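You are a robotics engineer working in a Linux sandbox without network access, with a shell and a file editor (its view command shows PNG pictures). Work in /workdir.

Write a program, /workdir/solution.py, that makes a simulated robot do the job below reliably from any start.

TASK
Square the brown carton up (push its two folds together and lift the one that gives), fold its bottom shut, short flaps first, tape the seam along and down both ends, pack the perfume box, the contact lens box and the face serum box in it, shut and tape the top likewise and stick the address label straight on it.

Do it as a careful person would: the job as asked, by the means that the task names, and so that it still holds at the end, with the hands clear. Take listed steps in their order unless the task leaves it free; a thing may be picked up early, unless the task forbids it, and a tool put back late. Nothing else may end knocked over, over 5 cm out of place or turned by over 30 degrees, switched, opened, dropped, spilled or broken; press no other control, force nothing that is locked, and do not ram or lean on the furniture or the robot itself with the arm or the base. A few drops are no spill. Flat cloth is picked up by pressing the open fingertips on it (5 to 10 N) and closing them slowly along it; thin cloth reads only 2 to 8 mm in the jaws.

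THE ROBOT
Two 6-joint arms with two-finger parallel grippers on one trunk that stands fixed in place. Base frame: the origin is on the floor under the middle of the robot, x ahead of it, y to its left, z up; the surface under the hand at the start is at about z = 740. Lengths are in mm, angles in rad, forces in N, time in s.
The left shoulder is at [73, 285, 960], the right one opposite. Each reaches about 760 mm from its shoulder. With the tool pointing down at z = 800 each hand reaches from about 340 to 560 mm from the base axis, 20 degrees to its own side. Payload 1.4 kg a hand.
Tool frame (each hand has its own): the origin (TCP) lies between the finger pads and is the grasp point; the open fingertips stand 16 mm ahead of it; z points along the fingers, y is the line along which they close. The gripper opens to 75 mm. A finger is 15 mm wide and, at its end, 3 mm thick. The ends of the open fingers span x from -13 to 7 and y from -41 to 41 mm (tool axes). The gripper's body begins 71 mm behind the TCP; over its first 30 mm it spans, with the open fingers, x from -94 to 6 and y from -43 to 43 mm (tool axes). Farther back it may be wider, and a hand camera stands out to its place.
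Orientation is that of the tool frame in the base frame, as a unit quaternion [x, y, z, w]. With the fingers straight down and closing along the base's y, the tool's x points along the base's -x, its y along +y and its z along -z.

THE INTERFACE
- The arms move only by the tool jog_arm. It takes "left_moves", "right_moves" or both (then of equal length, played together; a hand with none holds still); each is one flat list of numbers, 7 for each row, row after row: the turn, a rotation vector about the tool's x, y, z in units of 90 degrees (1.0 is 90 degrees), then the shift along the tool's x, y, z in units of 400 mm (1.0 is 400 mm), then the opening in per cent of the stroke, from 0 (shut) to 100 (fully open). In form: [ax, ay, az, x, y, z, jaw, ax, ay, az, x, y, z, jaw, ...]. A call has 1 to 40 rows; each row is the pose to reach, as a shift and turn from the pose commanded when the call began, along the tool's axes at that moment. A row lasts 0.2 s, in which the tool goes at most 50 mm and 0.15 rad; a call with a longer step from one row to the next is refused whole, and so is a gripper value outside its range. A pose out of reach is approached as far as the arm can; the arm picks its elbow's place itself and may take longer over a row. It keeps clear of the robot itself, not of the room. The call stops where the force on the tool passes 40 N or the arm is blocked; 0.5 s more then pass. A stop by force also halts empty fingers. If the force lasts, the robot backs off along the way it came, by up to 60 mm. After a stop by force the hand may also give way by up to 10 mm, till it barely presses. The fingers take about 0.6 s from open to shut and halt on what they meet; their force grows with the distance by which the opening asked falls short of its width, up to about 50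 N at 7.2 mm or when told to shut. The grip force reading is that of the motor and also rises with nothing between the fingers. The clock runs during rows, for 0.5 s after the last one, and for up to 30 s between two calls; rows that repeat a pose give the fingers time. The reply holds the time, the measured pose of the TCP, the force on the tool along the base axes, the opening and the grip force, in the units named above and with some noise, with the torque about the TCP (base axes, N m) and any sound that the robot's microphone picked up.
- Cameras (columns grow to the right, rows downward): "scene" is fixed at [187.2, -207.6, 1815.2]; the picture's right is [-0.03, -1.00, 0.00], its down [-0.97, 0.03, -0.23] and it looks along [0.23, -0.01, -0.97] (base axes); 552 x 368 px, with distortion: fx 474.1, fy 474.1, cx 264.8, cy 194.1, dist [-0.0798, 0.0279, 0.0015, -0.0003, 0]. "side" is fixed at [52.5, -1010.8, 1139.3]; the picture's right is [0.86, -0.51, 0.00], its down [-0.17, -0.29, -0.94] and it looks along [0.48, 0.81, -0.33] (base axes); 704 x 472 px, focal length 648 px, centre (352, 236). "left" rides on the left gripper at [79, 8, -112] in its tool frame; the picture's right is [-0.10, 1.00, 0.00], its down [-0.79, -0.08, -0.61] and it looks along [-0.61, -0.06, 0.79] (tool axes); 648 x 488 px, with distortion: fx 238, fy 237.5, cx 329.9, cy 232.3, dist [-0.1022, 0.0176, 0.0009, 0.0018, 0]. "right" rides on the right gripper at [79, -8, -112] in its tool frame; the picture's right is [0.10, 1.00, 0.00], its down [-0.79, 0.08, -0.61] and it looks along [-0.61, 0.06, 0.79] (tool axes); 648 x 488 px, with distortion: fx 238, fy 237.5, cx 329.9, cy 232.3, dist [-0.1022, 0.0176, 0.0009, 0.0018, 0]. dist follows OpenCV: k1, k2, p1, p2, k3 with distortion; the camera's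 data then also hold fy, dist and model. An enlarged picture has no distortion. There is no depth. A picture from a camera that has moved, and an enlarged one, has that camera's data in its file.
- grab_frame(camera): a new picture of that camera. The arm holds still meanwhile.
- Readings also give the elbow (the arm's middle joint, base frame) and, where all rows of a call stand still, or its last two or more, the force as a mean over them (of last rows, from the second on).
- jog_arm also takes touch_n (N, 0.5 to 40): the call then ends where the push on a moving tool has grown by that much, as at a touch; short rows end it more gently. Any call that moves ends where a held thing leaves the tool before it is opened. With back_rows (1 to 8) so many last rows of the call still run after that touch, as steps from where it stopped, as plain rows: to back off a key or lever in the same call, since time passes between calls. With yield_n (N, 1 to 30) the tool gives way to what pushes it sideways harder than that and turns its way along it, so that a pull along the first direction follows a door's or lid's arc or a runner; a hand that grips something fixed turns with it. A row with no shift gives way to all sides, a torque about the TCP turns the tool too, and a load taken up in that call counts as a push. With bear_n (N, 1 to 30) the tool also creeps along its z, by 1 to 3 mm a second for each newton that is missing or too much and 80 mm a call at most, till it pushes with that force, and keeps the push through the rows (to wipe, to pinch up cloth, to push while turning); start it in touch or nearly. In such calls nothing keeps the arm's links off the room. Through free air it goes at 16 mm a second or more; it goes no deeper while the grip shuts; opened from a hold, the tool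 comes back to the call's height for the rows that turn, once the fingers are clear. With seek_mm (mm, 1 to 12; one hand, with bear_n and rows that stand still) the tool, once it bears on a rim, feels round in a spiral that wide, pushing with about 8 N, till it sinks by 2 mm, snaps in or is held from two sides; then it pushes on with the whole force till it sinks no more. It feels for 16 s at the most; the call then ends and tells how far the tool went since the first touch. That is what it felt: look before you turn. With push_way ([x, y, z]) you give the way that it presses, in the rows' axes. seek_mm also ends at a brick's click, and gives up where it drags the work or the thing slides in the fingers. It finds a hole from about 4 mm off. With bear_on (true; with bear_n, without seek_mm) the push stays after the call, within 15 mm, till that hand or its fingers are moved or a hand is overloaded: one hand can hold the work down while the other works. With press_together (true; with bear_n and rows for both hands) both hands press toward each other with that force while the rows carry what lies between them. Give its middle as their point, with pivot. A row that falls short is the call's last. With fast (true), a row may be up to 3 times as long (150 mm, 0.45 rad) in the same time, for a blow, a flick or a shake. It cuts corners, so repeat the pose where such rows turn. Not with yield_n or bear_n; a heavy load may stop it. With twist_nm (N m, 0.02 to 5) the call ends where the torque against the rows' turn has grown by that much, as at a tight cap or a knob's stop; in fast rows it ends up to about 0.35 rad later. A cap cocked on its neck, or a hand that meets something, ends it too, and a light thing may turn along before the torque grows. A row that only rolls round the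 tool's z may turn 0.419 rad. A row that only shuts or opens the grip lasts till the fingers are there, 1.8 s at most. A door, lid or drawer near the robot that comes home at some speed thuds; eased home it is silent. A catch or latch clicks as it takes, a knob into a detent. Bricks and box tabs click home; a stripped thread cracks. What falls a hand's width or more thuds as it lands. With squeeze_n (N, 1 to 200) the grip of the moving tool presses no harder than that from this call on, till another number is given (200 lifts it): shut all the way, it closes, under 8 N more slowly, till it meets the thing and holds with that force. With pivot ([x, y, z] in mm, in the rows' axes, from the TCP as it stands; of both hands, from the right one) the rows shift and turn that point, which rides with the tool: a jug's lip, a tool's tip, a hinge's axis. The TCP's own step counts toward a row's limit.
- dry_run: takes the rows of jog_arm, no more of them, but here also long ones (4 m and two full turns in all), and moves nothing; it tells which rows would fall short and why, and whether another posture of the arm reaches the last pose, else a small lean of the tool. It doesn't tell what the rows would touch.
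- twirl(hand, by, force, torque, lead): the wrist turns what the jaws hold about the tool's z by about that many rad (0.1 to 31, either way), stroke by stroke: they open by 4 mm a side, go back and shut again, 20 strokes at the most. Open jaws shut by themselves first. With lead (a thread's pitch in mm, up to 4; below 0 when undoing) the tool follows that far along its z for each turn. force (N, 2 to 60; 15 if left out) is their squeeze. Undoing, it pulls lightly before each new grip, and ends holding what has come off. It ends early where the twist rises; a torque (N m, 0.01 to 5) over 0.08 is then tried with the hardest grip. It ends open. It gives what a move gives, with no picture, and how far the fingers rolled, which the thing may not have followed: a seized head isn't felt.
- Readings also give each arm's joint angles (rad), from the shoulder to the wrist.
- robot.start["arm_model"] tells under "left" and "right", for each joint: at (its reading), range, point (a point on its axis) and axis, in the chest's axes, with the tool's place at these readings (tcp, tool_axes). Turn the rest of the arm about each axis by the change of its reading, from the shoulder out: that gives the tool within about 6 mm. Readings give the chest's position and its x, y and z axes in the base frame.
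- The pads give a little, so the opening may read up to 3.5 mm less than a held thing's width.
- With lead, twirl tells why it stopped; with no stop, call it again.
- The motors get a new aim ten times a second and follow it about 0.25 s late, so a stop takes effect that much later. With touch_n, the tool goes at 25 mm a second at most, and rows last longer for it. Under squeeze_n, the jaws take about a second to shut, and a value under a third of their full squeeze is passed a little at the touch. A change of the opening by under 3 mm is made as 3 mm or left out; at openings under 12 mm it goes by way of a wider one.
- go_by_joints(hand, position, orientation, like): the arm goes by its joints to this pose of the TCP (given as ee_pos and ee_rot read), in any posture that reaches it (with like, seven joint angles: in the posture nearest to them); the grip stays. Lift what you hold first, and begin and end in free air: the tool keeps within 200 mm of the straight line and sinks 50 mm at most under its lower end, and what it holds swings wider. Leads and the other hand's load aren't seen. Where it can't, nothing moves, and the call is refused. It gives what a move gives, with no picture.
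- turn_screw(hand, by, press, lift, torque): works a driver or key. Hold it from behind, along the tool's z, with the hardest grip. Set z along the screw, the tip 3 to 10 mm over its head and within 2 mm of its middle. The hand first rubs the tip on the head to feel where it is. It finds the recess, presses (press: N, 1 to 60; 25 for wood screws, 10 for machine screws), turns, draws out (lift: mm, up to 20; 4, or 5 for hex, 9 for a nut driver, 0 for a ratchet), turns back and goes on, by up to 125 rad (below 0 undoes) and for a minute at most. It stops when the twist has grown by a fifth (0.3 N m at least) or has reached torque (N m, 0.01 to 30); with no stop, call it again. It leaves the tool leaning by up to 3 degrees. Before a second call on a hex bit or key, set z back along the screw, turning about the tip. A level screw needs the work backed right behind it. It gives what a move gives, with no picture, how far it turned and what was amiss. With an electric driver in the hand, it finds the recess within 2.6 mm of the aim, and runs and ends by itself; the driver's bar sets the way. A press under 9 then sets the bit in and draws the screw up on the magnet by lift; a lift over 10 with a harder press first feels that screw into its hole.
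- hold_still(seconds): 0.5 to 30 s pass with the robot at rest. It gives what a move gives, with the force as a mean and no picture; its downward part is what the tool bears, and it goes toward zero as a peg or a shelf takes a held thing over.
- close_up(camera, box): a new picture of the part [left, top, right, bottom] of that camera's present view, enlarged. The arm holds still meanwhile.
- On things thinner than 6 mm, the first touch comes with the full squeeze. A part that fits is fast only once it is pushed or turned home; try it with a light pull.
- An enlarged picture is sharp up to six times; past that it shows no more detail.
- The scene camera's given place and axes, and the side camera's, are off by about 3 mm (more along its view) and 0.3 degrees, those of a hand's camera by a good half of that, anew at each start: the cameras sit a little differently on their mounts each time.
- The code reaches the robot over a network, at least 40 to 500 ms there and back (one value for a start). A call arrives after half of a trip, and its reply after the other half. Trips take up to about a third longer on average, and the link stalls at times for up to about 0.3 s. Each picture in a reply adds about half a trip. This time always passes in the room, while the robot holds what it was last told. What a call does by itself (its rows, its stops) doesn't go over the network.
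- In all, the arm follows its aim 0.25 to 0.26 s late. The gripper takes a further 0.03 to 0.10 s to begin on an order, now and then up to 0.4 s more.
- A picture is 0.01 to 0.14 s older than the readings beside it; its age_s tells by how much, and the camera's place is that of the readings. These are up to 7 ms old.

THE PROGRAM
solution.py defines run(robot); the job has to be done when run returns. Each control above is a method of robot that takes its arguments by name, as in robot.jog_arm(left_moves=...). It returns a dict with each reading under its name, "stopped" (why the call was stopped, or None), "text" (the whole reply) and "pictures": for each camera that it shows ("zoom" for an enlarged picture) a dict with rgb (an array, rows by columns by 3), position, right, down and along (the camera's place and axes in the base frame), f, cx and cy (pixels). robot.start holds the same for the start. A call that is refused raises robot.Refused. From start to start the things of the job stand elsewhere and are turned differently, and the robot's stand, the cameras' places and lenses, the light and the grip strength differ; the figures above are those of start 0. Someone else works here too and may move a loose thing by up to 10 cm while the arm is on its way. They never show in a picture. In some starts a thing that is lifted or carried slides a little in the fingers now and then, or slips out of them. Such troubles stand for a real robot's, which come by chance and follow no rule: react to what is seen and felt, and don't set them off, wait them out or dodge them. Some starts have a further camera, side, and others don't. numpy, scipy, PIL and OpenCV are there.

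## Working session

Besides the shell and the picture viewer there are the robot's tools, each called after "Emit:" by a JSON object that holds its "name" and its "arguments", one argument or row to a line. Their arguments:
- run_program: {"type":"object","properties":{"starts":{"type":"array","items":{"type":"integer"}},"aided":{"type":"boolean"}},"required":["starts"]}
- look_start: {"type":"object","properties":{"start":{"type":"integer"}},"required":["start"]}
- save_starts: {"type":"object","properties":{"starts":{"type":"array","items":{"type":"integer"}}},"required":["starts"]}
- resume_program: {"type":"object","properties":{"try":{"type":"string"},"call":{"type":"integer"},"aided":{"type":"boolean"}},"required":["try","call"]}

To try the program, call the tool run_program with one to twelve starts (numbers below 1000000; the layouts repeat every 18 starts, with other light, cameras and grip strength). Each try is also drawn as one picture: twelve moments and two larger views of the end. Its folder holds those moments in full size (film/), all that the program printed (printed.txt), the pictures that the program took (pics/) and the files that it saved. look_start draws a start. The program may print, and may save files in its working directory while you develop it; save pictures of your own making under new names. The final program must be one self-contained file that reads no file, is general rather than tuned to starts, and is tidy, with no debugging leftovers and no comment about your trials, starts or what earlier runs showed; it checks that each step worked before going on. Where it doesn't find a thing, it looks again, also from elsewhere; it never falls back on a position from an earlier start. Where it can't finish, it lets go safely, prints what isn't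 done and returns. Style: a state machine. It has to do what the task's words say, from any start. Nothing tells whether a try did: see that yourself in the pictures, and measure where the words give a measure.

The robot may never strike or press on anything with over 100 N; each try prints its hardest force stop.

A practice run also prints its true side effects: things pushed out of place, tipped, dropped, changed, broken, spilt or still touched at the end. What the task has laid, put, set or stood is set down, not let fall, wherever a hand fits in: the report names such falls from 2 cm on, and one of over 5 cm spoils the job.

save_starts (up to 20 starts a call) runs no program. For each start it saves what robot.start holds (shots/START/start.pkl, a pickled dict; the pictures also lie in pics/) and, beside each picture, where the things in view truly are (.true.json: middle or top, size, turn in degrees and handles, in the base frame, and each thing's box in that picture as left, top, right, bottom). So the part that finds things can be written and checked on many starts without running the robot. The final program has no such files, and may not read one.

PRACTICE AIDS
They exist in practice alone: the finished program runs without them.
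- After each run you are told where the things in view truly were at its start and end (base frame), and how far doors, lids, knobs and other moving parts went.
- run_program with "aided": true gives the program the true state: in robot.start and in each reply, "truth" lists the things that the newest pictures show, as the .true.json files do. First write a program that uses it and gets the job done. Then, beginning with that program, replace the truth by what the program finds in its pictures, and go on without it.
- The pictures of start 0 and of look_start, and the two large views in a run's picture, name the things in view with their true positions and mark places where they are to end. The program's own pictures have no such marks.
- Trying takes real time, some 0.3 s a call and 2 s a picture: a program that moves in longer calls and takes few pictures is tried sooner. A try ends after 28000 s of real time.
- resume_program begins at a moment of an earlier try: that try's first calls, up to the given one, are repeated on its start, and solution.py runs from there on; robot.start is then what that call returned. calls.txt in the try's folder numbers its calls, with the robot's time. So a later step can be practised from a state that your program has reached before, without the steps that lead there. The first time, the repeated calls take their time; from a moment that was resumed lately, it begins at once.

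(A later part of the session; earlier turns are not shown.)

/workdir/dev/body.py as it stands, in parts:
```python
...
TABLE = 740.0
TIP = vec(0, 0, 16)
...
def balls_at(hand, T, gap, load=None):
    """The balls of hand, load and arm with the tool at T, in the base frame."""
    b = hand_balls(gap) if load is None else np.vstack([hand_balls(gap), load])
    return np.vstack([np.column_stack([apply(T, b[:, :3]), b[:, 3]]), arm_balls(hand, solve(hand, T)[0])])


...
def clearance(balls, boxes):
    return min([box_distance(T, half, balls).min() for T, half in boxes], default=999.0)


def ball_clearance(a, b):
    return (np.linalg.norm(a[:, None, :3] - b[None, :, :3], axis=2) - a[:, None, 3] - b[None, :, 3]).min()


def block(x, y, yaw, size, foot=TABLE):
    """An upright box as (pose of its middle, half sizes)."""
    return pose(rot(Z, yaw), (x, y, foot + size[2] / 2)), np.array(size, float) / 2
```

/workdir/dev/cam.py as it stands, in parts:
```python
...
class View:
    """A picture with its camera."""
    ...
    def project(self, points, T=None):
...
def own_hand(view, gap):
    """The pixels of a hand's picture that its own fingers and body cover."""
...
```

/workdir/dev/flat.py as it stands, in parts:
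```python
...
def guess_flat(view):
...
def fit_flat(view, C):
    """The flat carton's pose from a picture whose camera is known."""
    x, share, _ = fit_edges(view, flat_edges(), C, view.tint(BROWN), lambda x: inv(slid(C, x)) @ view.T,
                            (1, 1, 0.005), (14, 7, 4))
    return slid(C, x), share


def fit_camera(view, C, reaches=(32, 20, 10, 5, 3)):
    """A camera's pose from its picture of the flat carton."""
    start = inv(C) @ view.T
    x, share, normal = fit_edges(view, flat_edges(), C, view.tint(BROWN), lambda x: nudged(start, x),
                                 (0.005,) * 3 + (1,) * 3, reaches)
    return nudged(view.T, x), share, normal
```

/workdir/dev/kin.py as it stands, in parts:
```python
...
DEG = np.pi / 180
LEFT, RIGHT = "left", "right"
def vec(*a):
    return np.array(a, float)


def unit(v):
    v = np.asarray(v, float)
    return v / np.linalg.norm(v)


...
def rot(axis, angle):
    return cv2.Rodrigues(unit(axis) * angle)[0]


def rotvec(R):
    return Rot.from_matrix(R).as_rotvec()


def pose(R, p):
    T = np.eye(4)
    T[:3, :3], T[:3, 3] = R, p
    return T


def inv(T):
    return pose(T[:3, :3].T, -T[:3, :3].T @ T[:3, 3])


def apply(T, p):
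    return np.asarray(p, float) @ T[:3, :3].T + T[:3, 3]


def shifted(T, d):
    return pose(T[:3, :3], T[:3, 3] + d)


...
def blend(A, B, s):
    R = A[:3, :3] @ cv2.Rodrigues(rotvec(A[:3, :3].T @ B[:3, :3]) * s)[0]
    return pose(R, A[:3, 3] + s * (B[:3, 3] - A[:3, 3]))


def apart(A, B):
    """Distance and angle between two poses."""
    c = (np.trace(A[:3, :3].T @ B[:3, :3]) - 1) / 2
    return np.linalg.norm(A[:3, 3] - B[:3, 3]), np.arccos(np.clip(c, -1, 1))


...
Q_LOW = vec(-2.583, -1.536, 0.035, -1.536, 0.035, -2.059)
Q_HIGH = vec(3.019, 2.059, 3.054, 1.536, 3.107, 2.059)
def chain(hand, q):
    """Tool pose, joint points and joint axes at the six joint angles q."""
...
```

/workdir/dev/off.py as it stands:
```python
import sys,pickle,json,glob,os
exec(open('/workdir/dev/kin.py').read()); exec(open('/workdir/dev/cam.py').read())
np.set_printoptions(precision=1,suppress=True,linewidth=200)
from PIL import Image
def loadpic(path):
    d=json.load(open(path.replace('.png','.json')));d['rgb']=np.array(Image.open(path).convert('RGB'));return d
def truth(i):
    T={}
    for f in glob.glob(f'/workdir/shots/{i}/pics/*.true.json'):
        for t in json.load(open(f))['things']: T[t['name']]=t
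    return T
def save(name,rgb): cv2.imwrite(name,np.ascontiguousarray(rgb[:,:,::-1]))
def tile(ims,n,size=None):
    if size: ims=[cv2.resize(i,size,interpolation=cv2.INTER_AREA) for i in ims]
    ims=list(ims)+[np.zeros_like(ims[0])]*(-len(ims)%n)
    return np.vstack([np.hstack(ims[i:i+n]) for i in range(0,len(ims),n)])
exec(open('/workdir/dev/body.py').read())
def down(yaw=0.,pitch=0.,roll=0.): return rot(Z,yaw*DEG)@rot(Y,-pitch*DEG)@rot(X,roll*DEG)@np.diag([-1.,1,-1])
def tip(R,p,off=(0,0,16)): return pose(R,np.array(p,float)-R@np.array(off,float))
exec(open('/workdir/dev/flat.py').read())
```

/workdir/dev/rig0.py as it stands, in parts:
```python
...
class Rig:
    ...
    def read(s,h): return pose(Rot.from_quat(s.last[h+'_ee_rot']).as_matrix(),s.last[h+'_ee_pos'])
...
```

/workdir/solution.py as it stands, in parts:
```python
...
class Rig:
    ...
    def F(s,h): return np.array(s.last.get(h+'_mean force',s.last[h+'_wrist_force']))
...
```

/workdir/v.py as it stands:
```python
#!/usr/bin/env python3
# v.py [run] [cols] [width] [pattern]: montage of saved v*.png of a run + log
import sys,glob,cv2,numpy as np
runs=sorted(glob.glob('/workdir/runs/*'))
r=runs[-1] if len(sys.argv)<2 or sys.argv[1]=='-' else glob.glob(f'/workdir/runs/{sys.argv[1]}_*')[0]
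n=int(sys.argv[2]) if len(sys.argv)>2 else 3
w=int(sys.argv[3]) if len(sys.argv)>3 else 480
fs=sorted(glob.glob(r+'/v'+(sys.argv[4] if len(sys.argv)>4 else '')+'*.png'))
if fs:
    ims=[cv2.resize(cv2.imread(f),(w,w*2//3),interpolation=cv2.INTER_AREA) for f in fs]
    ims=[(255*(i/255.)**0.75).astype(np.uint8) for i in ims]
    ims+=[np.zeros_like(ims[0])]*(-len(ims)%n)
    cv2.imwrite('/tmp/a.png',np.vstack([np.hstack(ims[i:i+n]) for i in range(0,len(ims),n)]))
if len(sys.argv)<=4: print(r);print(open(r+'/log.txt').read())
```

View /tmp/a.png

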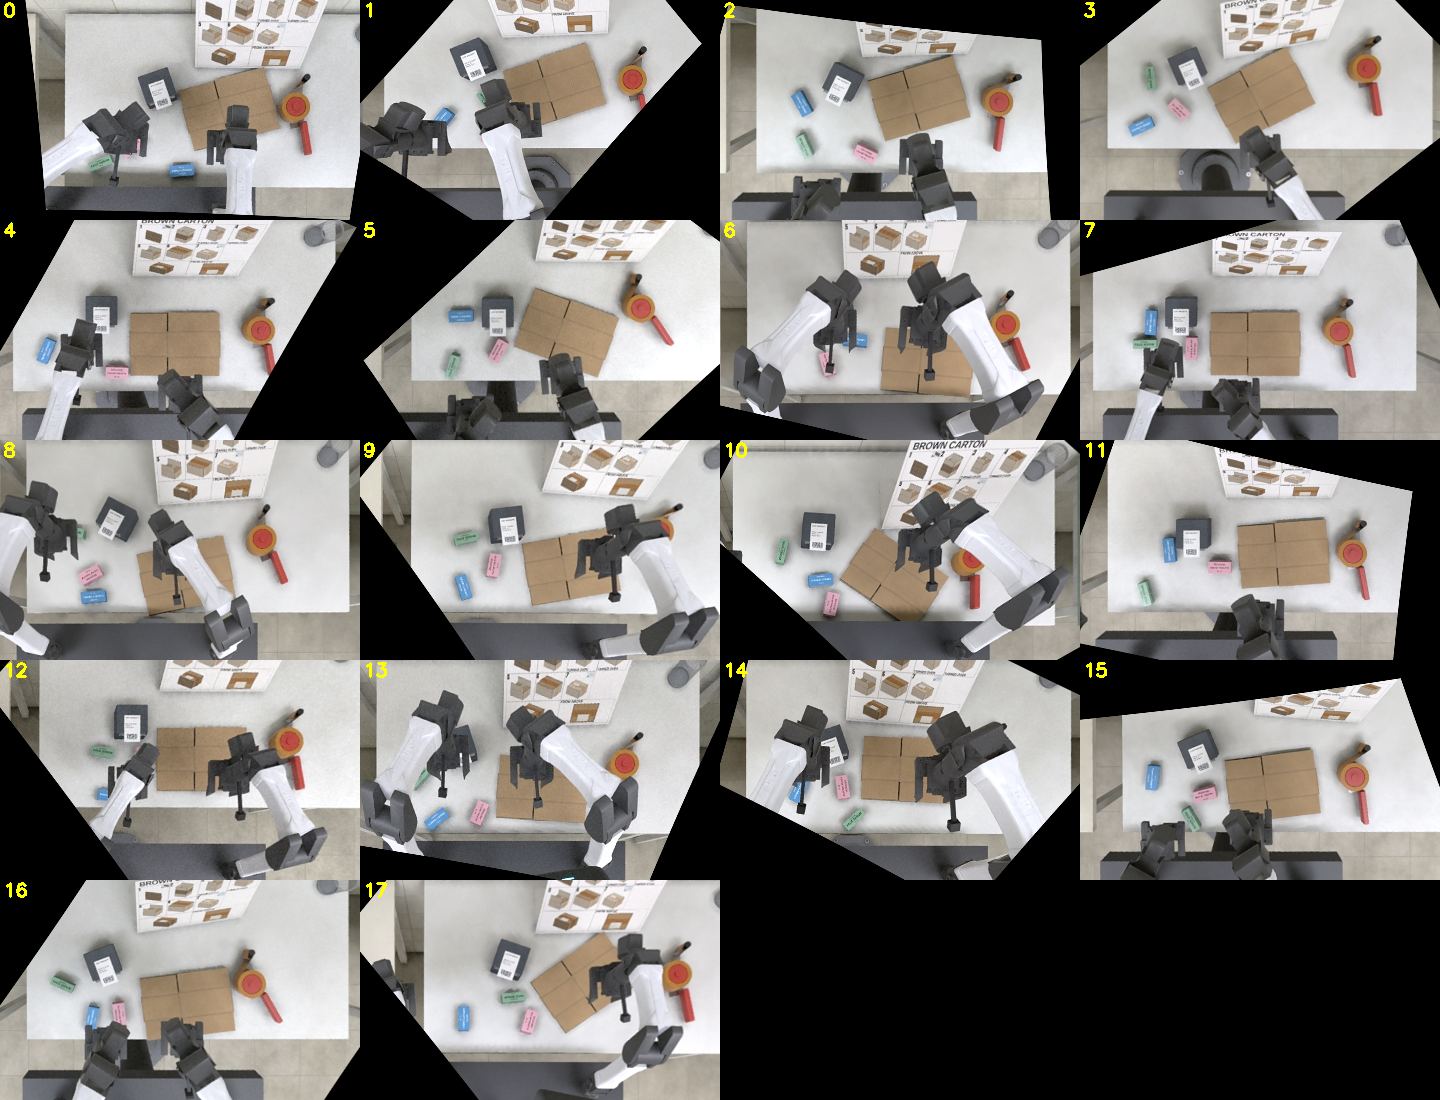

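```bash
cd /workdir && cat > dev/arms.py <<'E'

# ---------------------------------------------------------------- moving the arms

HANDS = (LEFT, RIGHT)
OTHER = {LEFT: RIGHT, RIGHT: LEFT}
STROKE = 75.0
TRUNK = block(40, 0, 0, (190, 720, 160), foot=TABLE)
TOP = pose(np.eye(3), (900, 0, TABLE - 50)), vec(780, 1500, 50)


class Trouble(Exception):
    """A step can't go on as planned."""


def down(yaw=0.0, pitch=0.0, roll=0.0):
    """Tool axes pointing down, turned by yaw; the fingers lean outward by pitch and to the left by roll (degrees)."""
    return rot(Z, yaw * DEG) @ rot(Y, -pitch * DEG) @ rot(X, roll * DEG) @ np.diag([-1.0, 1, -1])


def placed(R, point, on_tool=TIP):
    """The tool pose with axes R that puts a point of the tool at a given place."""
    return pose(R, np.asarray(point, float) - R @ np.asarray(on_tool, float))


class Arms:
    """Both arms, in true poses: what the motors read is corrected by each arm's joint offsets and shift."""

    def __init__(self, robot):
        self.robot, self.reading = robot, robot.start
        self.fix = {h: np.zeros(9) for h in HANDS}
        self.sent = {h: self.raw(h) for h in HANDS}
        self.jaw = {h: 100.0 for h in HANDS}
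        self.load = {h: None for h in HANDS}
        self.random = np.random.default_rng(0)

    def raw(self, hand):
        return pose(Rot.from_quat(self.reading[hand + "_ee_rot"]).as_matrix(), self.reading[hand + "_ee_pos"])

    def joints(self, hand):
        return np.delete(np.array(self.reading[hand + "_joint angles"], float), 2)

    def true(self, hand, T, fix=None):
        fix = self.fix[hand] if fix is None else fix
        return shifted(chain(hand, solve(hand, T)[0] + fix[:6])[0], fix[6:])

    def solve(self, hand, T):
        """The motors' angles for a true pose, and their distance from the joints' ends."""
        q, margin = solve(hand, shifted(T, -self.fix[hand][6:]))
        own = q - self.fix[hand][:6]
        return own, min(margin, np.min(own - Q_LOW), np.min(Q_HIGH - own))

    def forward(self, hand, q):
        return shifted(chain(hand, q + self.fix[hand][:6])[0], self.fix[hand][6:])

    def at(self, hand):
        return self.true(hand, self.raw(hand))

    def aim(self, hand):
        return self.true(hand, self.sent[hand])

    def gap(self, hand):
        return float(self.reading[hand + "_finger_gap"])

    def force(self, hand):
        return np.array(self.reading.get(hand + "_mean force", self.reading[hand + "_wrist_force"]), float)

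    def balls(self, hand, T=None, gap=None):
        T = self.at(hand) if T is None else T
        return balls_at(hand, T, self.gap(hand) if gap is None else gap, self.load[hand])

    def rest(self, seconds=0.5):
        self.reading = self.robot.hold_still(seconds=seconds)

    def play(self, paths, jaws=None, **options):
        """Plays true poses as rows. Returns why it was stopped, or None."""
        self.jaw.update(jaws or {})
        count = max(map(len, paths.values()))
        raws = {}
        for hand, path in paths.items():
            solved = [self.solve(hand, T) for T in path]
            if min(margin for _, margin in solved) < 0:
                raise Trouble(f"the {hand} hand can't reach that far")
            raws[hand] = [chain(hand, q)[0] for q, _ in solved]
            raws[hand] += raws[hand][-1:] * (count - len(path))
        for first in range(0, count, 40):
            rows = {}
            for hand, path in raws.items():
                steps = [inv(self.sent[hand]) @ T for T in path[first:first + 40]]
                rows[hand + "_moves"] = [float(v) for D in steps
                                         for v in (*rotvec(D[:3, :3]) / (np.pi / 2), *D[:3, 3] / 400, self.jaw[hand])]
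            self.reading = self.robot.jog_arm(**rows, **options)
            stopped = self.reading["stopped"]
            for hand, path in raws.items():
                self.sent[hand] = self.raw(hand) if stopped else path[:first + 40][-1]
            if stopped:
                return stopped
        return None

    def follow(self, ways, speed=150.0, spin=0.5, jaws=None, **options):
        """Takes each hand from its aim through its poses, all in step, setting off and arriving gently."""
        count = max(map(len, ways.values()))
        ways = {h: [self.aim(h)] + list(w) + list(w[-1:]) * (count - len(w)) for h, w in ways.items()}
        times = [0.0]
        for i in range(count):
            need = 1e-4
            for hand, way in ways.items():
                far, turn = apart(way[i], way[i + 1])
                swing = np.abs(self.solve(hand, way[i])[0] - self.solve(hand, way[i + 1])[0]).max()
                need = max(need, far / min(speed, 220), turn / min(spin, 0.65), swing / 0.8)
            times.append(times[-1] + need)
        rows = int(np.ceil(times[-1] / 0.2)) + (1 if times[-1] > 0.4 else 0)
        pace = np.ones(rows)
        pace[[0, -1]] = 0.5
        moments = np.interp(np.cumsum(pace) / pace.sum() * times[-1], times, np.arange(count + 1))
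        legs = np.minimum(moments.astype(int), count - 1)
        paths = {h: [blend(w[i], w[i + 1], m - i) for i, m in zip(legs, moments)] for h, w in ways.items()}
        return self.play(paths, jaws, **options)

    def move(self, hand, *way, **options):
        return self.follow({hand: way}, **options)

    def shift(self, hand, by, **options):
        return self.move(hand, shifted(self.aim(hand), np.asarray(by, float)), **options)

    def grip(self, hand, opening, **options):
        """Opens or shuts the fingers to so many mm."""
        return self.play({hand: [self.aim(hand)]}, {hand: float(np.clip(opening / STROKE * 100, 0, 100))}, **options)

    def settle(self, goals, within=0.6, tries=3):
        """Trims the aims till the hands are read at their goals."""
        for _ in range(tries):
            off = {h: T for h, T in goals.items()
                   if apart(T, self.at(h))[0] > within or apart(T, self.at(h))[1] > within / 100}
            if not off:
                return
            self.follow({h: [T @ inv(self.at(h)) @ self.aim(h)] for h, T in off.items()})

    def room(self, hand, T, boxes, others, gap=None):
        """How far hand, load and arm stay from the boxes, the table, the trunk and the other arm's balls."""
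        balls = self.balls(hand, T, gap)
        return min(clearance(balls, boxes + [TOP, TRUNK]), ball_clearance(balls, others) - 10)

    def route(self, hand, goal, boxes, keep=20.0):
        """Poses that lead the hand by its joints to the goal, clear of everything."""
        others = self.balls(OTHER[hand])
        start = self.aim(hand)
        (first, _), (last, margin) = self.solve(hand, start), self.solve(hand, goal)
        if margin < 0:
            raise Trouble(f"the {hand} hand can't reach that far")
        ends = [(T, self.room(hand, T, boxes, others)) for T in (start, goal)]

        def poses(a, b):
            n = int(np.abs(b - a).max() / 0.05) + 1
            return [self.forward(hand, a + (b - a) * (i + 1) / n) for i in range(n)]

        def clear(a, b):
            way = poses(a, b)
            for T in way[len(way) // 2::2] + way[::2]:
                need = min([keep] + [room - 2 + 0.15 * apart(T, end)[0] for end, room in ends])
                if self.room(hand, T, boxes, others) < need:
                    return False
            return True

        def lifted(T, q):
            ups = [self.solve(hand, shifted(T, dz * Z + dx * X)) for dz in (60, 130, 210, 300) for dx in (0, -60)]
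            return [q] + [up for up, margin in ups if margin > 0.02 and clear(q, up)]

        def length(stops):
            return sum(np.abs(b - a).max() for a, b in zip(stops[:-1], stops[1:]))

        def joined(stops):
            return [T for a, b in zip(stops[:-1], stops[1:]) for T in poses(a, b)]

        if clear(first, last):
            return poses(first, last)
        outs, ins = lifted(start, first), lifted(goal, last)
        for stops in sorted(([first, a, b, last] for a in outs for b in ins), key=length):
            if clear(stops[1], stops[2]):
                return joined(stops)
        for attempt in range(150):
            a, b = outs[self.random.integers(len(outs))], ins[self.random.integers(len(ins))]
            via = np.clip((a + b) / 2 + self.random.normal(0, 0.25 + attempt / 200, 6), Q_LOW + 0.15, Q_HIGH - 0.15)
            same = np.abs(self.solve(hand, self.forward(hand, via))[0] - via).max() < 1e-3
            way = joined([first, a, via, b, last]) if same and clear(a, via) and clear(via, b) else None
            if way and min(self.solve(hand, T)[1] for T in way) > 0:
                return way
        raise Trouble(f"no clear way for the {hand} hand")

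    def travel(self, hand, goal, boxes, keep=20.0, speed=220.0, spin=0.65, jaws=None):
        stopped = self.follow({hand: self.route(hand, goal, boxes, keep)}, speed, spin, jaws)
        if stopped:
            raise Trouble(f"the {hand} hand was stopped on its way: {stopped}")
E
cat > dev/eyes.py <<'E'

# ---------------------------------------------------------------- cameras and calibration

PARK = {LEFT: pose(down(40), (260, 520, 1000)), RIGHT: pose(down(-40), (260, -520, 1000))}
FIX_SPREAD = np.r_[np.full(6, 2.5 * DEG), 10, 10, 6]


class Eyes:
    """Takes pictures and gives each its camera's true pose."""

    def __init__(self, robot, arms):
        self.robot, self.arms = robot, arms
        pictures = robot.start["pictures"]
        self.mount = {h: inv(arms.raw(h)) @ View(pictures[h]).T for h in HANDS}
        self.lens = {name: View(pictures[name]) for name in (*HANDS, "scene")}
        self.white = {}

    def look(self, camera):
        reply = self.robot.grab_frame(camera=camera)
        data = reply["pictures"][camera]
        if camera not in HANDS:
            view = View(data)
            self.white[camera] = view.white
            return view
        self.arms.rest_reading(reply)
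        raw = View(data, white=np.ones(3)).T @ inv(self.mount[camera])
        view = View(data, self.arms.true(camera, raw) @ self.mount[camera])
        view.raw, view.mount = raw, self.mount[camera]
        view.hidden = own_hand(view, self.arms.gap(camera))
        return view

    def zoom(self, point, radius):
        """An enlarged scene picture round a point."""
        lens = self.lens["scene"]
        middle = lens.project(point)
        half = radius * lens.f[0] / np.linalg.norm(lens.T[:3, 3] - point) * vec(1.3, 1)
        box = np.r_[np.maximum(middle - half, 0), np.minimum(middle + half, lens.size)]
        reply = self.robot.close_up(camera="scene", box=[int(v) for v in box])
        return View(reply["pictures"]["zoom"], white=self.white["scene"])

    def viewpoints(self, hand, middle, boxes, count=7):
        """Poses from which the hand's camera sees a point, unlike enough to tell all joint offsets apart."""
        arms, others = self.arms, self.arms.balls(OTHER[hand])
        choices = []
        for _ in range(1500):
            R = down(*arms.random.uniform((-100, -40, -55), (100, 25, 55)))
            sight = R @ unit(vec(-0.25, 0, 1.06))
            T = placed(R, middle - sight * arms.random.uniform(270, 350), self.mount[hand][:3, 3])
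            if sight[2] < -0.6 and 220 < T[0, 3] < 520 and arms.solve(hand, T)[1] > 0.15:
                if arms.room(hand, T, boxes, others) > 60:
                    choices.append((T, self.sensitivity(hand, T, middle)))
            if len(choices) == 60:
                break
        known, chosen = np.eye(9), []
        for _ in range(min(count, len(choices))):
            T, J = choices.pop(int(np.argmax([np.linalg.slogdet(known + J.T @ J)[1] for _, J in choices])))
            known += J.T @ J
            chosen.append(T)
        return sorted(chosen, key=lambda T: arms.solve(hand, T)[0][5])

    def sensitivity(self, hand, T, point):
        base = self.arms.true(hand, T, np.zeros(9))
        return np.array([mismatch(base, self.arms.true(hand, T, step), point) for step in np.diag(FIX_SPREAD) / 10]).T * 10

    def calibrate(self, hand, sights, point):
        """Fits the arm's offsets to pairs of read and seen tool poses. Returns each pair's misfit."""
        def misses(x):
            rows = [mismatch(seen, self.arms.true(hand, raw, x * FIX_SPREAD), point) for raw, seen in sights]
            return np.concatenate(rows + [x])

        fit = least_squares(misses, self.arms.fix[hand] / FIX_SPREAD, loss="soft_l1", f_scale=2.0)
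        self.arms.fix[hand] = fit.x * FIX_SPREAD
        return np.linalg.norm(fit.fun[:-9].reshape(-1, 6), axis=1)


def mismatch(A, B, point):
    """How two tool poses differ, in units of 1.5 mm at a point and 0.3 degrees."""
    D = B @ inv(A)
    return np.r_[(apply(D, point) - point) / 1.5, rotvec(D[:3, :3]) / (0.3 * DEG)]
E
sed -i '/self.arms.rest_reading(reply)/d' dev/eyes.py
cat > dev/rig.py <<'E'

import pickle, time, os, glob
np.set_printoptions(precision=1,suppress=True,linewidth=200)
_log=open('log.txt','w')
def log(*a): print(*a,file=_log,flush=True)
class Spy:
    """counts calls, keeps the truth, logs unusual reply text"""
    def __init__(s,r): s.r=r;s.n=0;s.start=r.start;s.truth=r.start.get('truth',[]);s.Refused=r.Refused;s.t=0
    def __getattr__(s,k):
        def f(**kw):
            s.n+=1
            r=getattr(s.r,k)(**kw)
            if r.get('truth'): s.truth=r['truth']
            s.t=r.get('time',s.t)
            if k in('jog_arm','hold_still','go_by_joints'):
                for l in r['text'].split('\n'):
                    if l.strip() and not l.startswith(('left_','right_','time','chest','left joints','right joints')): log(f'   TEXT[{s.n}]',l[:230])
            return r
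        return f
_k=[0]
def keep(view,name):
    _k[0]+=1
    im=(view.rgb if hasattr(view,'rgb') else view)[:,:,::-1].copy();cv2.putText(im,name,(5,22),0,.7,(0,255,255),2)
    cv2.imwrite(f'v{_k[0]:03d}_{name}.png',im)
class Rig:
    def __init__(s,robot,resume=None):
        s.r=Spy(robot)
        if resume:
            d=pickle.load(open(glob.glob(f'/workdir/runs/{resume[0]}_*/{resume[1]}.ck')[0],'rb'))
            s.a=Arms.__new__(Arms);s.a.__dict__.update(d['a']);s.a.robot=s.r
            s.e=Eyes.__new__(Eyes);s.e.__dict__.update(d['e']);s.e.robot=s.r;s.e.arms=s.a
            s.r.n,s.m=d['n'],d['m']
        else:
            s.a=Arms(s.r);s.e=Eyes(s.r,s.a);s.m={}
            if 'side' in robot.start['pictures']: s.m['side']=View(robot.start['pictures']['side'])
    def ck(s,name):
        s.a.rest()
        cut=lambda o:{k:v for k,v in o.__dict__.items() if k not in('robot','arms')}
        pickle.dump(dict(a=cut(s.a),e=cut(s.e),n=s.r.n,m=s.m),open(name+'.ck','wb'));print('CK',name,s.r.n);log('CK',name,s.r.n)
    def show(s,tag,hs=HANDS,F=None):
        for h in hs:
            M=s.a.at(h);C=s.a.aim(h);R=np.eye(3) if F is None else F[:3,:3]
            p=apply(M,TIP) if F is None else apply(inv(F)@M,TIP)
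            log(f"{tag} t={s.r.t} {h[0]} tip",p,'dp',(M[:3,3]-C[:3,3])@R,'dr',rotvec(M[:3,:3]@C[:3,:3].T)@R/DEG,'F',s.a.force(h)@R,'gap',s.a.gap(h))
    def zoom(s,cam,at,r,name=None):
        if cam in HANDS:
            v=s.e.lens[cam];T=s.a.at(cam)@s.e.mount[cam]
        else:
            v=s.m['side'] if cam=='side' else s.e.lens[cam];T=v.T
        c=v.project(np.array(at,float),T);k=r*v.f[0]/np.linalg.norm(T[:3,3]-at);w,h=v.size
        b=[max(0,c[0]-k*1.5),max(0,c[1]-k),min(w,c[0]+k*1.5),min(h,c[1]+k)]
        if b[2]-b[0]<8 or b[3]-b[1]<8: b=[0,0,w,h]
        p=s.r.close_up(camera=cam,box=[int(x) for x in b])['pictures']['zoom']
        if name: keep(p['rgb'],name)
        return p
    def pic(s,cam,name=None):
        v=s.e.look(cam)
        if name: keep(v,name)
        return v
    def things(s): return {t['name'].replace('brown carton','c'):t for t in s.r.truth}
    def angles(s,tag='',cam='scene'):
        if cam: s.r.grab_frame(camera=cam)
        T=s.things();c=T.get('c',{})
        log(tag,'carton',c.get('centre'),c.get('yaw'),c.get('tilt'),' '.join(sorted(f"{''.join(w[0] for w in k.split()[1:3])}={t['now']:.0f}" for k,t in T.items() if 'now' in t)))
        return T
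    def setup(s):
        a,e=s.a,s.e
        boxes=[block(500,0,0,(700,1600,110))]
        for h in HANDS:
            try: a.travel(h,PARK[h],boxes)
            except Trouble as x: log(x);a.travel(OTHER[h],PARK[OTHER[h]],boxes);a.travel(h,PARK[h],boxes)
        v=e.look('scene');C=guess_flat(v);s.m['scene']=v
        C,sh=fit_flat(e.zoom(apply(C,(75,0,10)),190),C);log('flat',C[:3,3],sh)
        s.m['C']=C;s.m['things']=s.angles('',None);mid=apply(C,(75,0,10))
        for h in HANDS:
            sights=[]
            for T in e.viewpoints(h,mid,boxes):
                a.travel(h,T,boxes);v=e.look(h)
                seen,share,_=fit_camera(v,C)
                if share>0.3: sights.append((v.raw,seen@inv(v.mount)))
            log(h,len(sights),e.calibrate(h,sights,mid),a.fix[h][:6]/DEG,a.fix[h][6:])
            a.travel(h,PARK[h],boxes)
E
cat > mk.sh <<'E'
#!/bin/bash
cd /workdir; cat dev/kin.py dev/cam.py dev/body.py dev/flat.py dev/arms.py dev/eyes.py dev/rig.py ${1:-dev/exp.py} > solution.py; python3 -m py_compile solution.py
E
cat > dev/exp.py <<'E'
def run(robot):
    g=Rig(robot);g.setup();g.ck('a')
    keep(g.m['scene'],'s');g.pic('side','side')
    for k,t in g.m['things'].items():
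        if not k.startswith('c '): log(k,t)
E
./mk.sh
```

```text
(no output)
```

Emit:
{"name": "run_program", "arguments": {
  "starts": [3,15],
  "aided": true
}}

```text
start 3: the program crashed; ended at 51 s after 29 calls; force stops 0; side effects: none; picture: runs/010_start3/film.png
truly, at the start (base frame, mm): brown carton middle [489.0, -87.0, 742.0], turned -63.0 degrees; perfume box middle [467.0, 170.0, 758.0], turned 47.0 degrees; brown carton inside top [449.0, -108.0, 818.0], turned -63.0 degrees; contact lens box middle [400.0, 319.0, 753.0], turned -66.0 degrees; face serum box middle [590.0, 282.0, 757.0], turned 6.0 degrees; address label middle [602.0, 121.0, 815.0], turned -67.0 degrees; brown carton left bottom flap middle [400.0, -99.0, 748.0], turned to 0.0 degrees (shut 90.0, open 0.0); brown carton front bottom flap middle [410.0, -128.0, 742.0], turned to 0.0 degrees (shut 90.0, open 0.0); brown carton left wall middle [475.0, -60.0, 748.0], turned to 2.0 degrees (shut 90.0, open 0.0); brown carton back bottom flap middle [479.0, -261.0, 751.0], turned to 0.0 degrees (shut 90.0, open 0.0); brown carton left top flap middle [550.0, -21.0, 748.0], turned to 0.0 degrees (shut 90.0, open 0.0); brown carton right bottom flap middle [496.0, -286.0, 744.0], turned to -0.0 degrees (shut 90.0, open 0.0); brown carton front top flap middle [568.0, -46.0, 742.0], turned to 0.0 degrees (shut 90.0, open 0.0); brown carton back wall middle [558.0, -220.0, 751.0], turned to 178.0 degrees (shut 90.0, open 0.0); brown carton right wall middle [572.0, -247.0, 744.0], turned to 2.0 degrees (shut 90.0, open 0.0); brown carton back top flap middle [637.0, -179.0, 751.0], turned to 0.0 degrees (shut 90.0, open 0.0)
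truly, at the end (base frame, mm): brown carton middle [489.0, -87.0, 742.0], turned -63.0 degrees; perfume box middle [467.0, 170.0, 758.0], turned 47.0 degrees; brown carton inside top [449.0, -108.0, 818.0], turned -63.0 degrees; contact lens box middle [400.0, 319.0, 753.0], turned -66.0 degrees; face serum box middle [590.0, 282.0, 757.0], turned 6.0 degrees; address label middle [602.0, 121.0, 815.0], turned -67.0 degrees; brown carton right bottom flap middle [496.0, -286.0, 744.0], turned to -0.0 degrees (shut 90.0, open 0.0); brown carton back bottom flap middle [479.0, -261.0, 751.0], turned to 0.0 degrees (shut 90.0, open 0.0); red tape gun middle [594.0, -563.0, 769.0], turned 9.0 degrees
truly, parts that move: brown carton left bottom flap turns from 90 (shut) to 0 (open) degrees: 0 at the start, 0 to 0 on the way, 0 at the end; brown carton front bottom flap turns from 90 (shut) to 0 (open) degrees: 0 at the start, 0 to 0 on the way, 0 at the end; brown carton left wall turns from 90 (shut) to 0 (open) degrees: 2 at the start, 2 to 2 on the way, 2 at the end; brown carton back bottom flap turns from 90 (shut) to 0 (open) degrees: 0 at the start, 0 to 0 on the way, 0 at the end; brown carton left top flap turns from 90 (shut) to 0 (open) degrees: 0 at the start, 0 to 0 on the way, 0 at the end; brown carton right bottom flap turns from 90 (shut) to 0 (open) degrees: -0 at the start, -0 to -0 on the way, -0 at the end; brown carton front top flap turns from 90 (shut) to 0 (open) degrees: 0 at the start, 0 to 0 on the way, 0 at the end; brown carton back wall turns from 90 (shut) to 0 (open) degrees: 178 at the start, 178 to 178 on the way, 178 at the end
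Traceback (most recent call last):
  File "solution.py", line 750, in run
    g=Rig(robot);g.setup();g.ck('a')
                           ~~~~^^^^^
  File "solution.py", line 705, in ck
    pickle.dump(dict(a=cut(s.a),e=cut(s.e),n=s.r.n,m=s.m),open(name+'.ck','wb'));print('CK',name,s.r.n);log('CK',name,s.r.n)
    ~~~~~~~~~~~^^^^^^^^^^^^^^^^^^^^^^^^^^^^^^^^^^^^^^^^^^^^^^^^^^^^^^^^^^^^^^^^^
_pickle.PicklingError: Can't pickle <class '<run_path>.View'>: import of module '<run_path>' failed

start 15: the program crashed; ended at 58 s after 35 calls; force stops 0; side effects: none; picture: runs/010_start15/film.png
truly, at the start (base frame, mm): brown carton middle [387.0, -120.0, 742.0], turned -83.0 degrees; perfume box middle [371.0, 71.0, 758.0], turned -76.0 degrees; brown carton inside top [342.0, -126.0, 818.0], turned -83.0 degrees; contact lens box middle [436.0, 280.0, 753.0], turned -6.0 degrees; face serum box middle [272.0, 127.0, 757.0], turned -149.0 degrees; address label middle [519.0, 78.0, 815.0], turned -68.0 degrees; brown carton left bottom flap middle [299.0, -100.0, 748.0], turned to 0.0 degrees (shut 90.0, open 0.0); brown carton front bottom flap middle [299.0, -131.0, 742.0], turned to 0.0 degrees (shut 90.0, open 0.0); brown carton left wall middle [383.0, -90.0, 748.0], turned to 2.0 degrees (shut 90.0, open 0.0); brown carton left top flap middle [467.0, -80.0, 748.0], turned to 0.0 degrees (shut 90.0, open 0.0); brown carton front top flap middle [475.0, -110.0, 742.0], turned to 0.0 degrees (shut 90.0, open 0.0); brown carton back bottom flap middle [316.0, -280.0, 751.0], turned to 0.0 degrees (shut 90.0, open 0.0); brown carton back wall middle [405.0, -269.0, 751.0], turned to 178.0 degrees (shut 90.0, open 0.0); brown carton right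 bottom flap middle [324.0, -309.0, 744.0], turned to -0.0 degrees (shut 90.0, open 0.0); brown carton right wall middle [408.0, -299.0, 744.0], turned to 2.0 degrees (shut 90.0, open 0.0); brown carton back top flap middle [493.0, -258.0, 751.0], turned to 0.0 degrees (shut 90.0, open 0.0)
truly, at the end (base frame, mm): brown carton middle [387.0, -120.0, 742.0], turned -83.0 degrees; perfume box middle [371.0, 71.0, 758.0], turned -76.0 degrees; brown carton inside top [342.0, -126.0, 818.0], turned -83.0 degrees; contact lens box middle [436.0, 280.0, 753.0], turned -6.0 degrees; face serum box middle [272.0, 127.0, 757.0], turned -149.0 degrees; address label middle [519.0, 78.0, 815.0], turned -68.0 degrees; red tape gun middle [409.0, -517.0, 769.0], turned 6.0 degrees; brown carton right bottom flap middle [324.0, -309.0, 744.0], turned to -0.0 degrees (shut 90.0, open 0.0); brown carton back bottom flap middle [316.0, -280.0, 751.0], turned to 0.0 degrees (shut 90.0, open 0.0); brown carton right wall middle [408.0, -299.0, 744.0], turned to 2.0 degrees (shut 90.0, open 0.0); brown carton back wall middle [405.0, -269.0, 751.0], turned to 178.0 degrees (shut 90.0, open 0.0); brown carton back top flap middle [493.0, -258.0, 751.0], turned to 0.0 degrees (shut 90.0, open 0.0)
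truly, parts that move: brown carton left bottom flap turns from 90 (shut) to 0 (open) degrees: 0 at the start, 0 to 0 on the way, 0 at the end; brown carton front bottom flap turns from 90 (shut) to 0 (open) degrees: 0 at the start, 0 to 0 on the way, 0 at the end; brown carton left wall turns from 90 (shut) to 0 (open) degrees: 2 at the start, 2 to 2 on the way, 2 at the end; brown carton left top flap turns from 90 (shut) to 0 (open) degrees: 0 at the start, 0 to 0 on the way, 0 at the end; brown carton front top flap turns from 90 (shut) to 0 (open) degrees: 0 at the start, 0 to 0 on the way, 0 at the end; brown carton back bottom flap turns from 90 (shut) to 0 (open) degrees: 0 at the start, 0 to 0 on the way, 0 at the end; brown carton back wall turns from 90 (shut) to 0 (open) degrees: 178 at the start, 178 to 178 on the way, 178 at the end; brown carton right bottom flap turns from 90 (shut) to 0 (open) degrees: -0 at the start, -0 to -0 on the way, -0 at the end
Traceback (most recent call last):
  File "solution.py", line 750, in run
    g=Rig(robot);g.setup();g.ck('a')
                           ~~~~^^^^^
  File "solution.py", line 705, in ck
    pickle.dump(dict(a=cut(s.a),e=cut(s.e),n=s.r.n,m=s.m),open(name+'.ck','wb'));print('CK',name,s.r.n);log('CK',name,s.r.n)
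    ~~~~~~~~~~~^^^^^^^^^^^^^^^^^^^^^^^^^^^^^^^^^^^^^^^^^^^^^^^^^^^^^^^^^^^^^^^^^
_pickle.PicklingError: Can't pickle <class '<run_path>.View'>: import of module '<run_path>' failed
```

```bash
cd /workdir && cat runs/010_start*/log.txt && sed -i 's/^_log=open/import sys,types\n_m=types.ModuleType("sol");_m.View=View;View.__module__="sol";sys.modules["sol"]=_m\n_log=open/' dev/rig.py && cat >> dev/rig.py <<'E'
    def boxes(s,skip=()):
        out=[]
        for k,t in s.m['things'].items():
            if k in skip or 'size' not in t or 'centre' not in t or k=='c': continue
            out.append((pose(rot(Z,t['yaw']*DEG),t['centre']),np.array(t['size'])/2+0.5))
        return out
E
cat > dev/exp.py <<'E'
def run(robot):
    g=Rig(robot);g.setup();g.ck('a')
    a=g.a;C=g.m['C'];boxes=g.boxes()+[(C@pose(np.eye(3),(75,0,6)),vec(182,128,6.5))]
    for k,t in g.m['things'].items():
        if not k.startswith('c '): log(k,t.get('centre'),t.get('size'),t.get('yaw'))
    yaw=np.arctan2(C[1,1],C[0,1])/DEG
    R={LEFT:down(yaw,0,-35),RIGHT:down(yaw,0,35)}
    edge={LEFT:vec(-1.5,-3,16),RIGHT:vec(-1.5,3,16)}
    U={LEFT:-114,RIGHT:268};zero={}
    for h in HANDS:
        T=placed(R[h],apply(C,(U[h],-10,15)),edge[h]);log(h,'room',clearance(a.balls(h,T,0),g.boxes()),a.solve(h,T))
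        a.travel(h,shifted(T,50*Z),boxes,jaws={h:0});a.move(h,T);a.settle({h:T});g.show('above',[h],C)
        for i in range(8):
            a.shift(h,-3*Z);log('   z',apply(inv(C)@a.at(h),edge[h]),apply(inv(C)@a.aim(h),edge[h])[2].round(1),a.force(h))
            if a.at(h)[2,3]-a.aim(h)[2,3]>3.5: break
        zero[h]=apply(inv(C)@a.at(h),edge[h])[2]-3.4
    log(zero);h=RIGHT
    def servo(z,du=0):
        p=apply(inv(C)@a.at(h),edge[h]);a.shift(h,(z+zero[h]-p[2])*Z+du*C[:3,0])
    a.shift(h,8*Z)
    for i in range(3): servo(8.8)
    g.show('ready',F=C);g.zoom('side',apply(C,(256,-10,10)),40,'r');g.ck('b')
    for push in (7,3,3):
        for i in range(push): servo(8.8,-5)
        servo(8.8);g.show('push',F=C);g.angles('pushed')
        g.zoom('side',apply(C,(150,-10,10)),120,'p')
        for z in (14,20,28): servo(z)
        g.show('lift',F=C);T=g.angles('lifted');g.zoom('side',apply(C,(150,-10,10)),120,'l')
        if max(t['now'] for k,t in T.items() if k in('c left wall','c right wall'))>4: break
        for z in (20,14,8.8): servo(z)
    g.ck('c')
E
./mk.sh
```

```text
flat [ 387.2 -132.9  740. ] 0.9051724137931034
 carton [387.0, -120.0, 742.0] -83.0 0 bb=0 bt=0 bw=178 rb=-0 rw=2
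left 7 [2.6 7.  1.7 2.1 1.4 3.  2.9] [ 1.3 -0.3  0.1 -3.8  1.1  1. ] [-6.1 -2.4 -5.5]
right 7 [2.4 2.9 2.8 3.6 1.9 2.8 4.2] [-0.7  0.6 -0.1 -0.3  0.4 -0.9] [-1.9 -5.2  4.5]
flat [485.5 -94.4 740. ] 0.7801724137931034
 carton [489.0, -87.0, 742.0] -63.0 0 bb=0 rb=-0
left 4 [2.2 1.5 1.2 1.5] [ 0.1 -1.5  1.7 -0.6  0.6 -3. ] [-1.5 -9.3 -4.2]
right 7 [ 4.3  5.   3.3  1.6 12.   5.1  3.4] [-0.8  0.6 -0.4  0.3 -0.1 -3. ] [-7.   2.8  4.6]
```

Emit:
{"name": "run_program", "arguments": {
  "starts": [3],
  "aided": true
}}

```text
start 3: the program crashed; ended at 64 s after 40 calls; force stops 0; side effects: none; picture: runs/011_start3/film.png
truly, at the start (base frame, mm): brown carton middle [489.0, -87.0, 742.0], turned -63.0 degrees; perfume box middle [467.0, 170.0, 758.0], turned 47.0 degrees; brown carton inside top [449.0, -108.0, 818.0], turned -63.0 degrees; contact lens box middle [400.0, 319.0, 753.0], turned -66.0 degrees; face serum box middle [590.0, 282.0, 757.0], turned 6.0 degrees; address label middle [602.0, 121.0, 815.0], turned -67.0 degrees; brown carton left bottom flap middle [400.0, -99.0, 748.0], turned to 0.0 degrees (shut 90.0, open 0.0); brown carton front bottom flap middle [410.0, -128.0, 742.0], turned to 0.0 degrees (shut 90.0, open 0.0); brown carton left wall middle [475.0, -60.0, 748.0], turned to 2.0 degrees (shut 90.0, open 0.0); brown carton back bottom flap middle [479.0, -261.0, 751.0], turned to 0.0 degrees (shut 90.0, open 0.0); brown carton left top flap middle [550.0, -21.0, 748.0], turned to 0.0 degrees (shut 90.0, open 0.0); brown carton right bottom flap middle [496.0, -286.0, 744.0], turned to -0.0 degrees (shut 90.0, open 0.0); brown carton front top flap middle [568.0, -46.0, 742.0], turned to 0.0 degrees (shut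 90.0, open 0.0); brown carton back wall middle [558.0, -220.0, 751.0], turned to 178.0 degrees (shut 90.0, open 0.0); brown carton right wall middle [572.0, -247.0, 744.0], turned to 2.0 degrees (shut 90.0, open 0.0); brown carton back top flap middle [637.0, -179.0, 751.0], turned to 0.0 degrees (shut 90.0, open 0.0)
truly, at the end (base frame, mm): brown carton middle [489.0, -87.0, 742.0], turned -63.0 degrees; perfume box middle [467.0, 170.0, 758.0], turned 47.0 degrees; brown carton inside top [449.0, -108.0, 818.0], turned -63.0 degrees; contact lens box middle [400.0, 319.0, 753.0], turned -66.0 degrees; face serum box middle [590.0, 282.0, 757.0], turned 6.0 degrees; address label middle [602.0, 121.0, 815.0], turned -67.0 degrees; brown carton left wall middle [475.0, -60.0, 748.0], turned to 2.0 degrees (shut 90.0, open 0.0); brown carton left bottom flap middle [400.0, -99.0, 748.0], turned to 0.0 degrees (shut 90.0, open 0.0); brown carton left top flap middle [550.0, -21.0, 748.0], turned to 0.0 degrees (shut 90.0, open 0.0); brown carton front bottom flap middle [410.0, -128.0, 742.0], turned to 0.0 degrees (shut 90.0, open 0.0); brown carton front top flap middle [568.0, -46.0, 742.0], turned to 0.0 degrees (shut 90.0, open 0.0); label feeder middle [632.0, 134.0, 777.0], turned -67.0 degrees; brown carton back wall middle [558.0, -220.0, 751.0], turned to 178.0 degrees (shut 90.0, open 0.0); brown carton back bottom flap middle [479.0, -261.0, 751.0], turned to 0.0 degrees (shut 90.0, open 0.0); brown carton back top flap middle [637.0, -179.0, 751.0], turned to 0.0 degrees (shut 90.0, open 0.0); brown carton right wall middle [572.0, -247.0, 744.0], turned to 2.0 degrees (shut 90.0, open 0.0)
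truly, parts that move: brown carton left bottom flap turns from 90 (shut) to 0 (open) degrees: 0 at the start, 0 to 0 on the way, 0 at the end; brown carton front bottom flap turns from 90 (shut) to 0 (open) degrees: 0 at the start, 0 to 0 on the way, 0 at the end; brown carton left wall turns from 90 (shut) to 0 (open) degrees: 2 at the start, 2 to 2 on the way, 2 at the end; brown carton back bottom flap turns from 90 (shut) to 0 (open) degrees: 0 at the start, 0 to 0 on the way, 0 at the end; brown carton left top flap turns from 90 (shut) to 0 (open) degrees: 0 at the start, 0 to 0 on the way, 0 at the end; brown carton right bottom flap turns from 90 (shut) to 0 (open) degrees: -0 at the start, -0 to -0 on the way, -0 at the end; brown carton front top flap turns from 90 (shut) to 0 (open) degrees: 0 at the start, 0 to 0 on the way, 0 at the end; brown carton back wall turns from 90 (shut) to 0 (open) degrees: 178 at the start, 178 to 178 on the way, 178 at the end
CK a 29
Traceback (most recent call last):
  File "solution.py", line 768, in run
    a.travel(h,shifted(T,50*Z),boxes,jaws={h:0});a.move(h,T);a.settle({h:T});g.show('above',[h],C)
    ~~~~~~~~^^^^^^^^^^^^^^^^^^^^^^^^^^^^^^^^^^^^
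  File "solution.py", line 586, in travel
    stopped = self.follow({hand: self.route(hand, goal, boxes, keep)}, speed, spin, jaws)
                                 ~~~~~~~~~~^^^^^^^^^^^^^^^^^^^^^^^^^
  File "solution.py", line 545, in route
    raise Trouble(f"the {hand} hand can't reach that far")
<run_path>.Trouble: the right hand can't reach that far
```

```bash
cd /workdir && ./v.py
```

```text
/workdir/runs/011_start3
flat [485.5 -94.4 740. ] 0.7629310344827587
 carton [489.0, -87.0, 742.0] -63.0 0 bb=0 rb=-0
left 4 [1.6 1.7 1.4 1.3] [-0.5 -1.1  1.3 -0.5  0.4 -3.5] [ -4.4 -12.7  -2.6]
right 7 [ 4.5  5.   3.4  1.8 12.   5.5  3.4] [-0.9  0.6 -0.4  0.4 -0.1 -3.1] [-6.7  3.6  3.9]
CK a 29
c [489.0, -87.0, 742.0] [210.0, 101.0, 4.0] -63.0
perfume box [467.0, 170.0, 758.0] [88.0, 46.0, 36.0] 47.0
contact lens box [400.0, 319.0, 753.0] [96.0, 44.0, 26.0] -66.0
face serum box [590.0, 282.0, 757.0] [92.0, 34.0, 34.0] 6.0
address label [602.0, 121.0, 815.0] [60.0, 100.0, 0.0] -67.0
red tape gun [594.0, -563.0, 769.0] [307.0, 125.0, 58.0] 9.0
left room 22.143054144325077 (array([ 0.5,  0.7,  1.9, -0. ,  1.2,  1.1]), np.float64(0.9826402233464067))
above t=58.4 l tip [-115.4  -10.6   13.2] dp [-0.6  0.9 -0.2] dr [ 0.4 -0.3 -0.3] F [-0.  -1.6  2. ] gap 0.0
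   z [-113.7  -11.2   11.6] 12.1 [ 3.6 -0.6 -1.8]
   z [-112.4  -11.    10.1] 9.1 [-4.3  2.6  3.1]
   z [-113.7  -11.2    6.2] 6.1 [-0.1  0.   2.5]
   z [-113.5  -10.7    3.5] 3.1 [0.2 0.5 2.1]
   z [-113.3  -11.1    2.2] 0.1 [-4.6  3.4  5.7]
   z [-113.3  -12.1    1.8] -2.9 [-2.5  2.3  9.2]
right room 63.47178775419438 (array([-0.2,  1.6,  0.2,  1.7,  1.1, -0.7]), np.float64(-1.5014745957938949))
```

```bash
cd /workdir && echo "exec(open('/workdir/dev/arms.py').read());exec(open('/workdir/dev/eyes.py').read())" >> dev/off.py && python3 -c "
exec(open('dev/off.py').read())
for i in range(18):
    T=truth(i)
    if 'brown carton' not in T: continue
    c=T['brown carton'];C=pose(rot(Z,c['yaw']*DEG),c['centre'][:2]+[740]);yaw=c['yaw']+90
    bs=[(pose(rot(Z,t['yaw']*DEG),t['centre']),np.array(t['size'])/2) for k,t in T.items() if 'size' in t and 'centre' in t and 'carton' not in k]
    s=''
    for h,u,r,y in((LEFT,-114,-35,-3),(RIGHT,268,35,3)):
        P=placed(down(yaw,0,r),apply(C,(u,-10,4)),(-1.5,y,16));s+=f' {clearance(balls_at(h,P,0),bs):.0f} {solve(h,P)[1]:.2f}'
    print(i,c['centre'][:2],c['yaw'],len(bs),s)
fs=sorted(glob.glob('runs/011_start3/pics/*.png'));print([f.split('/')[-1] for f in fs])
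save('/tmp/a.png',tile([loadpic(f)['rgb'] for f in fs[:20]],5,(320,240)))
"
```

```text
0 [452.0, -280.0] -75.0 5  -13 0.69 272 -1.30
1 [529.0, -151.0] -72.0 4  4 0.83 397 -1.52
2 [487.0, -170.0] -74.0 4  12 0.98 333 -1.12
3 [489.0, -87.0] -63.0 4  12 1.04 398 -1.43
4 [400.0, -65.0] -90.0 5  -12 0.97 388 0.67
6 [343.0, -190.0] -95.0 5  19 1.04 443 0.51
7 [400.0, -65.0] -90.0 5  -12 0.97 422 0.67
8 [340.0, -108.0] -79.0 4  43 0.79 435 0.44
9 [379.0, -207.0] -80.0 4  11 1.05 422 -0.06
10 [390.0, -74.0] -124.0 4  18 -0.09 378 0.30
11 [440.0, -175.0] -86.0 4  -9 0.93 402 -0.00
13 [391.0, -84.0] -94.0 5  2 0.97 406 0.73
14 [468.0, -109.0] -93.0 5  -29 0.70 392 0.45
15 [387.0, -120.0] -83.0 4  -8 1.06 413 0.36
16 [394.0, -113.0] -83.0 4  4 1.05 444 0.36
17 [449.0, -274.0] -55.0 5  -5 0.53 283 -1.99
['000_left.png', '000_right.png', '000_scene.png', '000_side.png', '004_scene.png', '005_zoom.png', '008_left.png', '010_left.png', '013_left.png', '015_left.png', '020_right.png', '022_right.png', '025_right.png', '027_right.png', '030_right.png', '032_right.png', '034_right.png']
```

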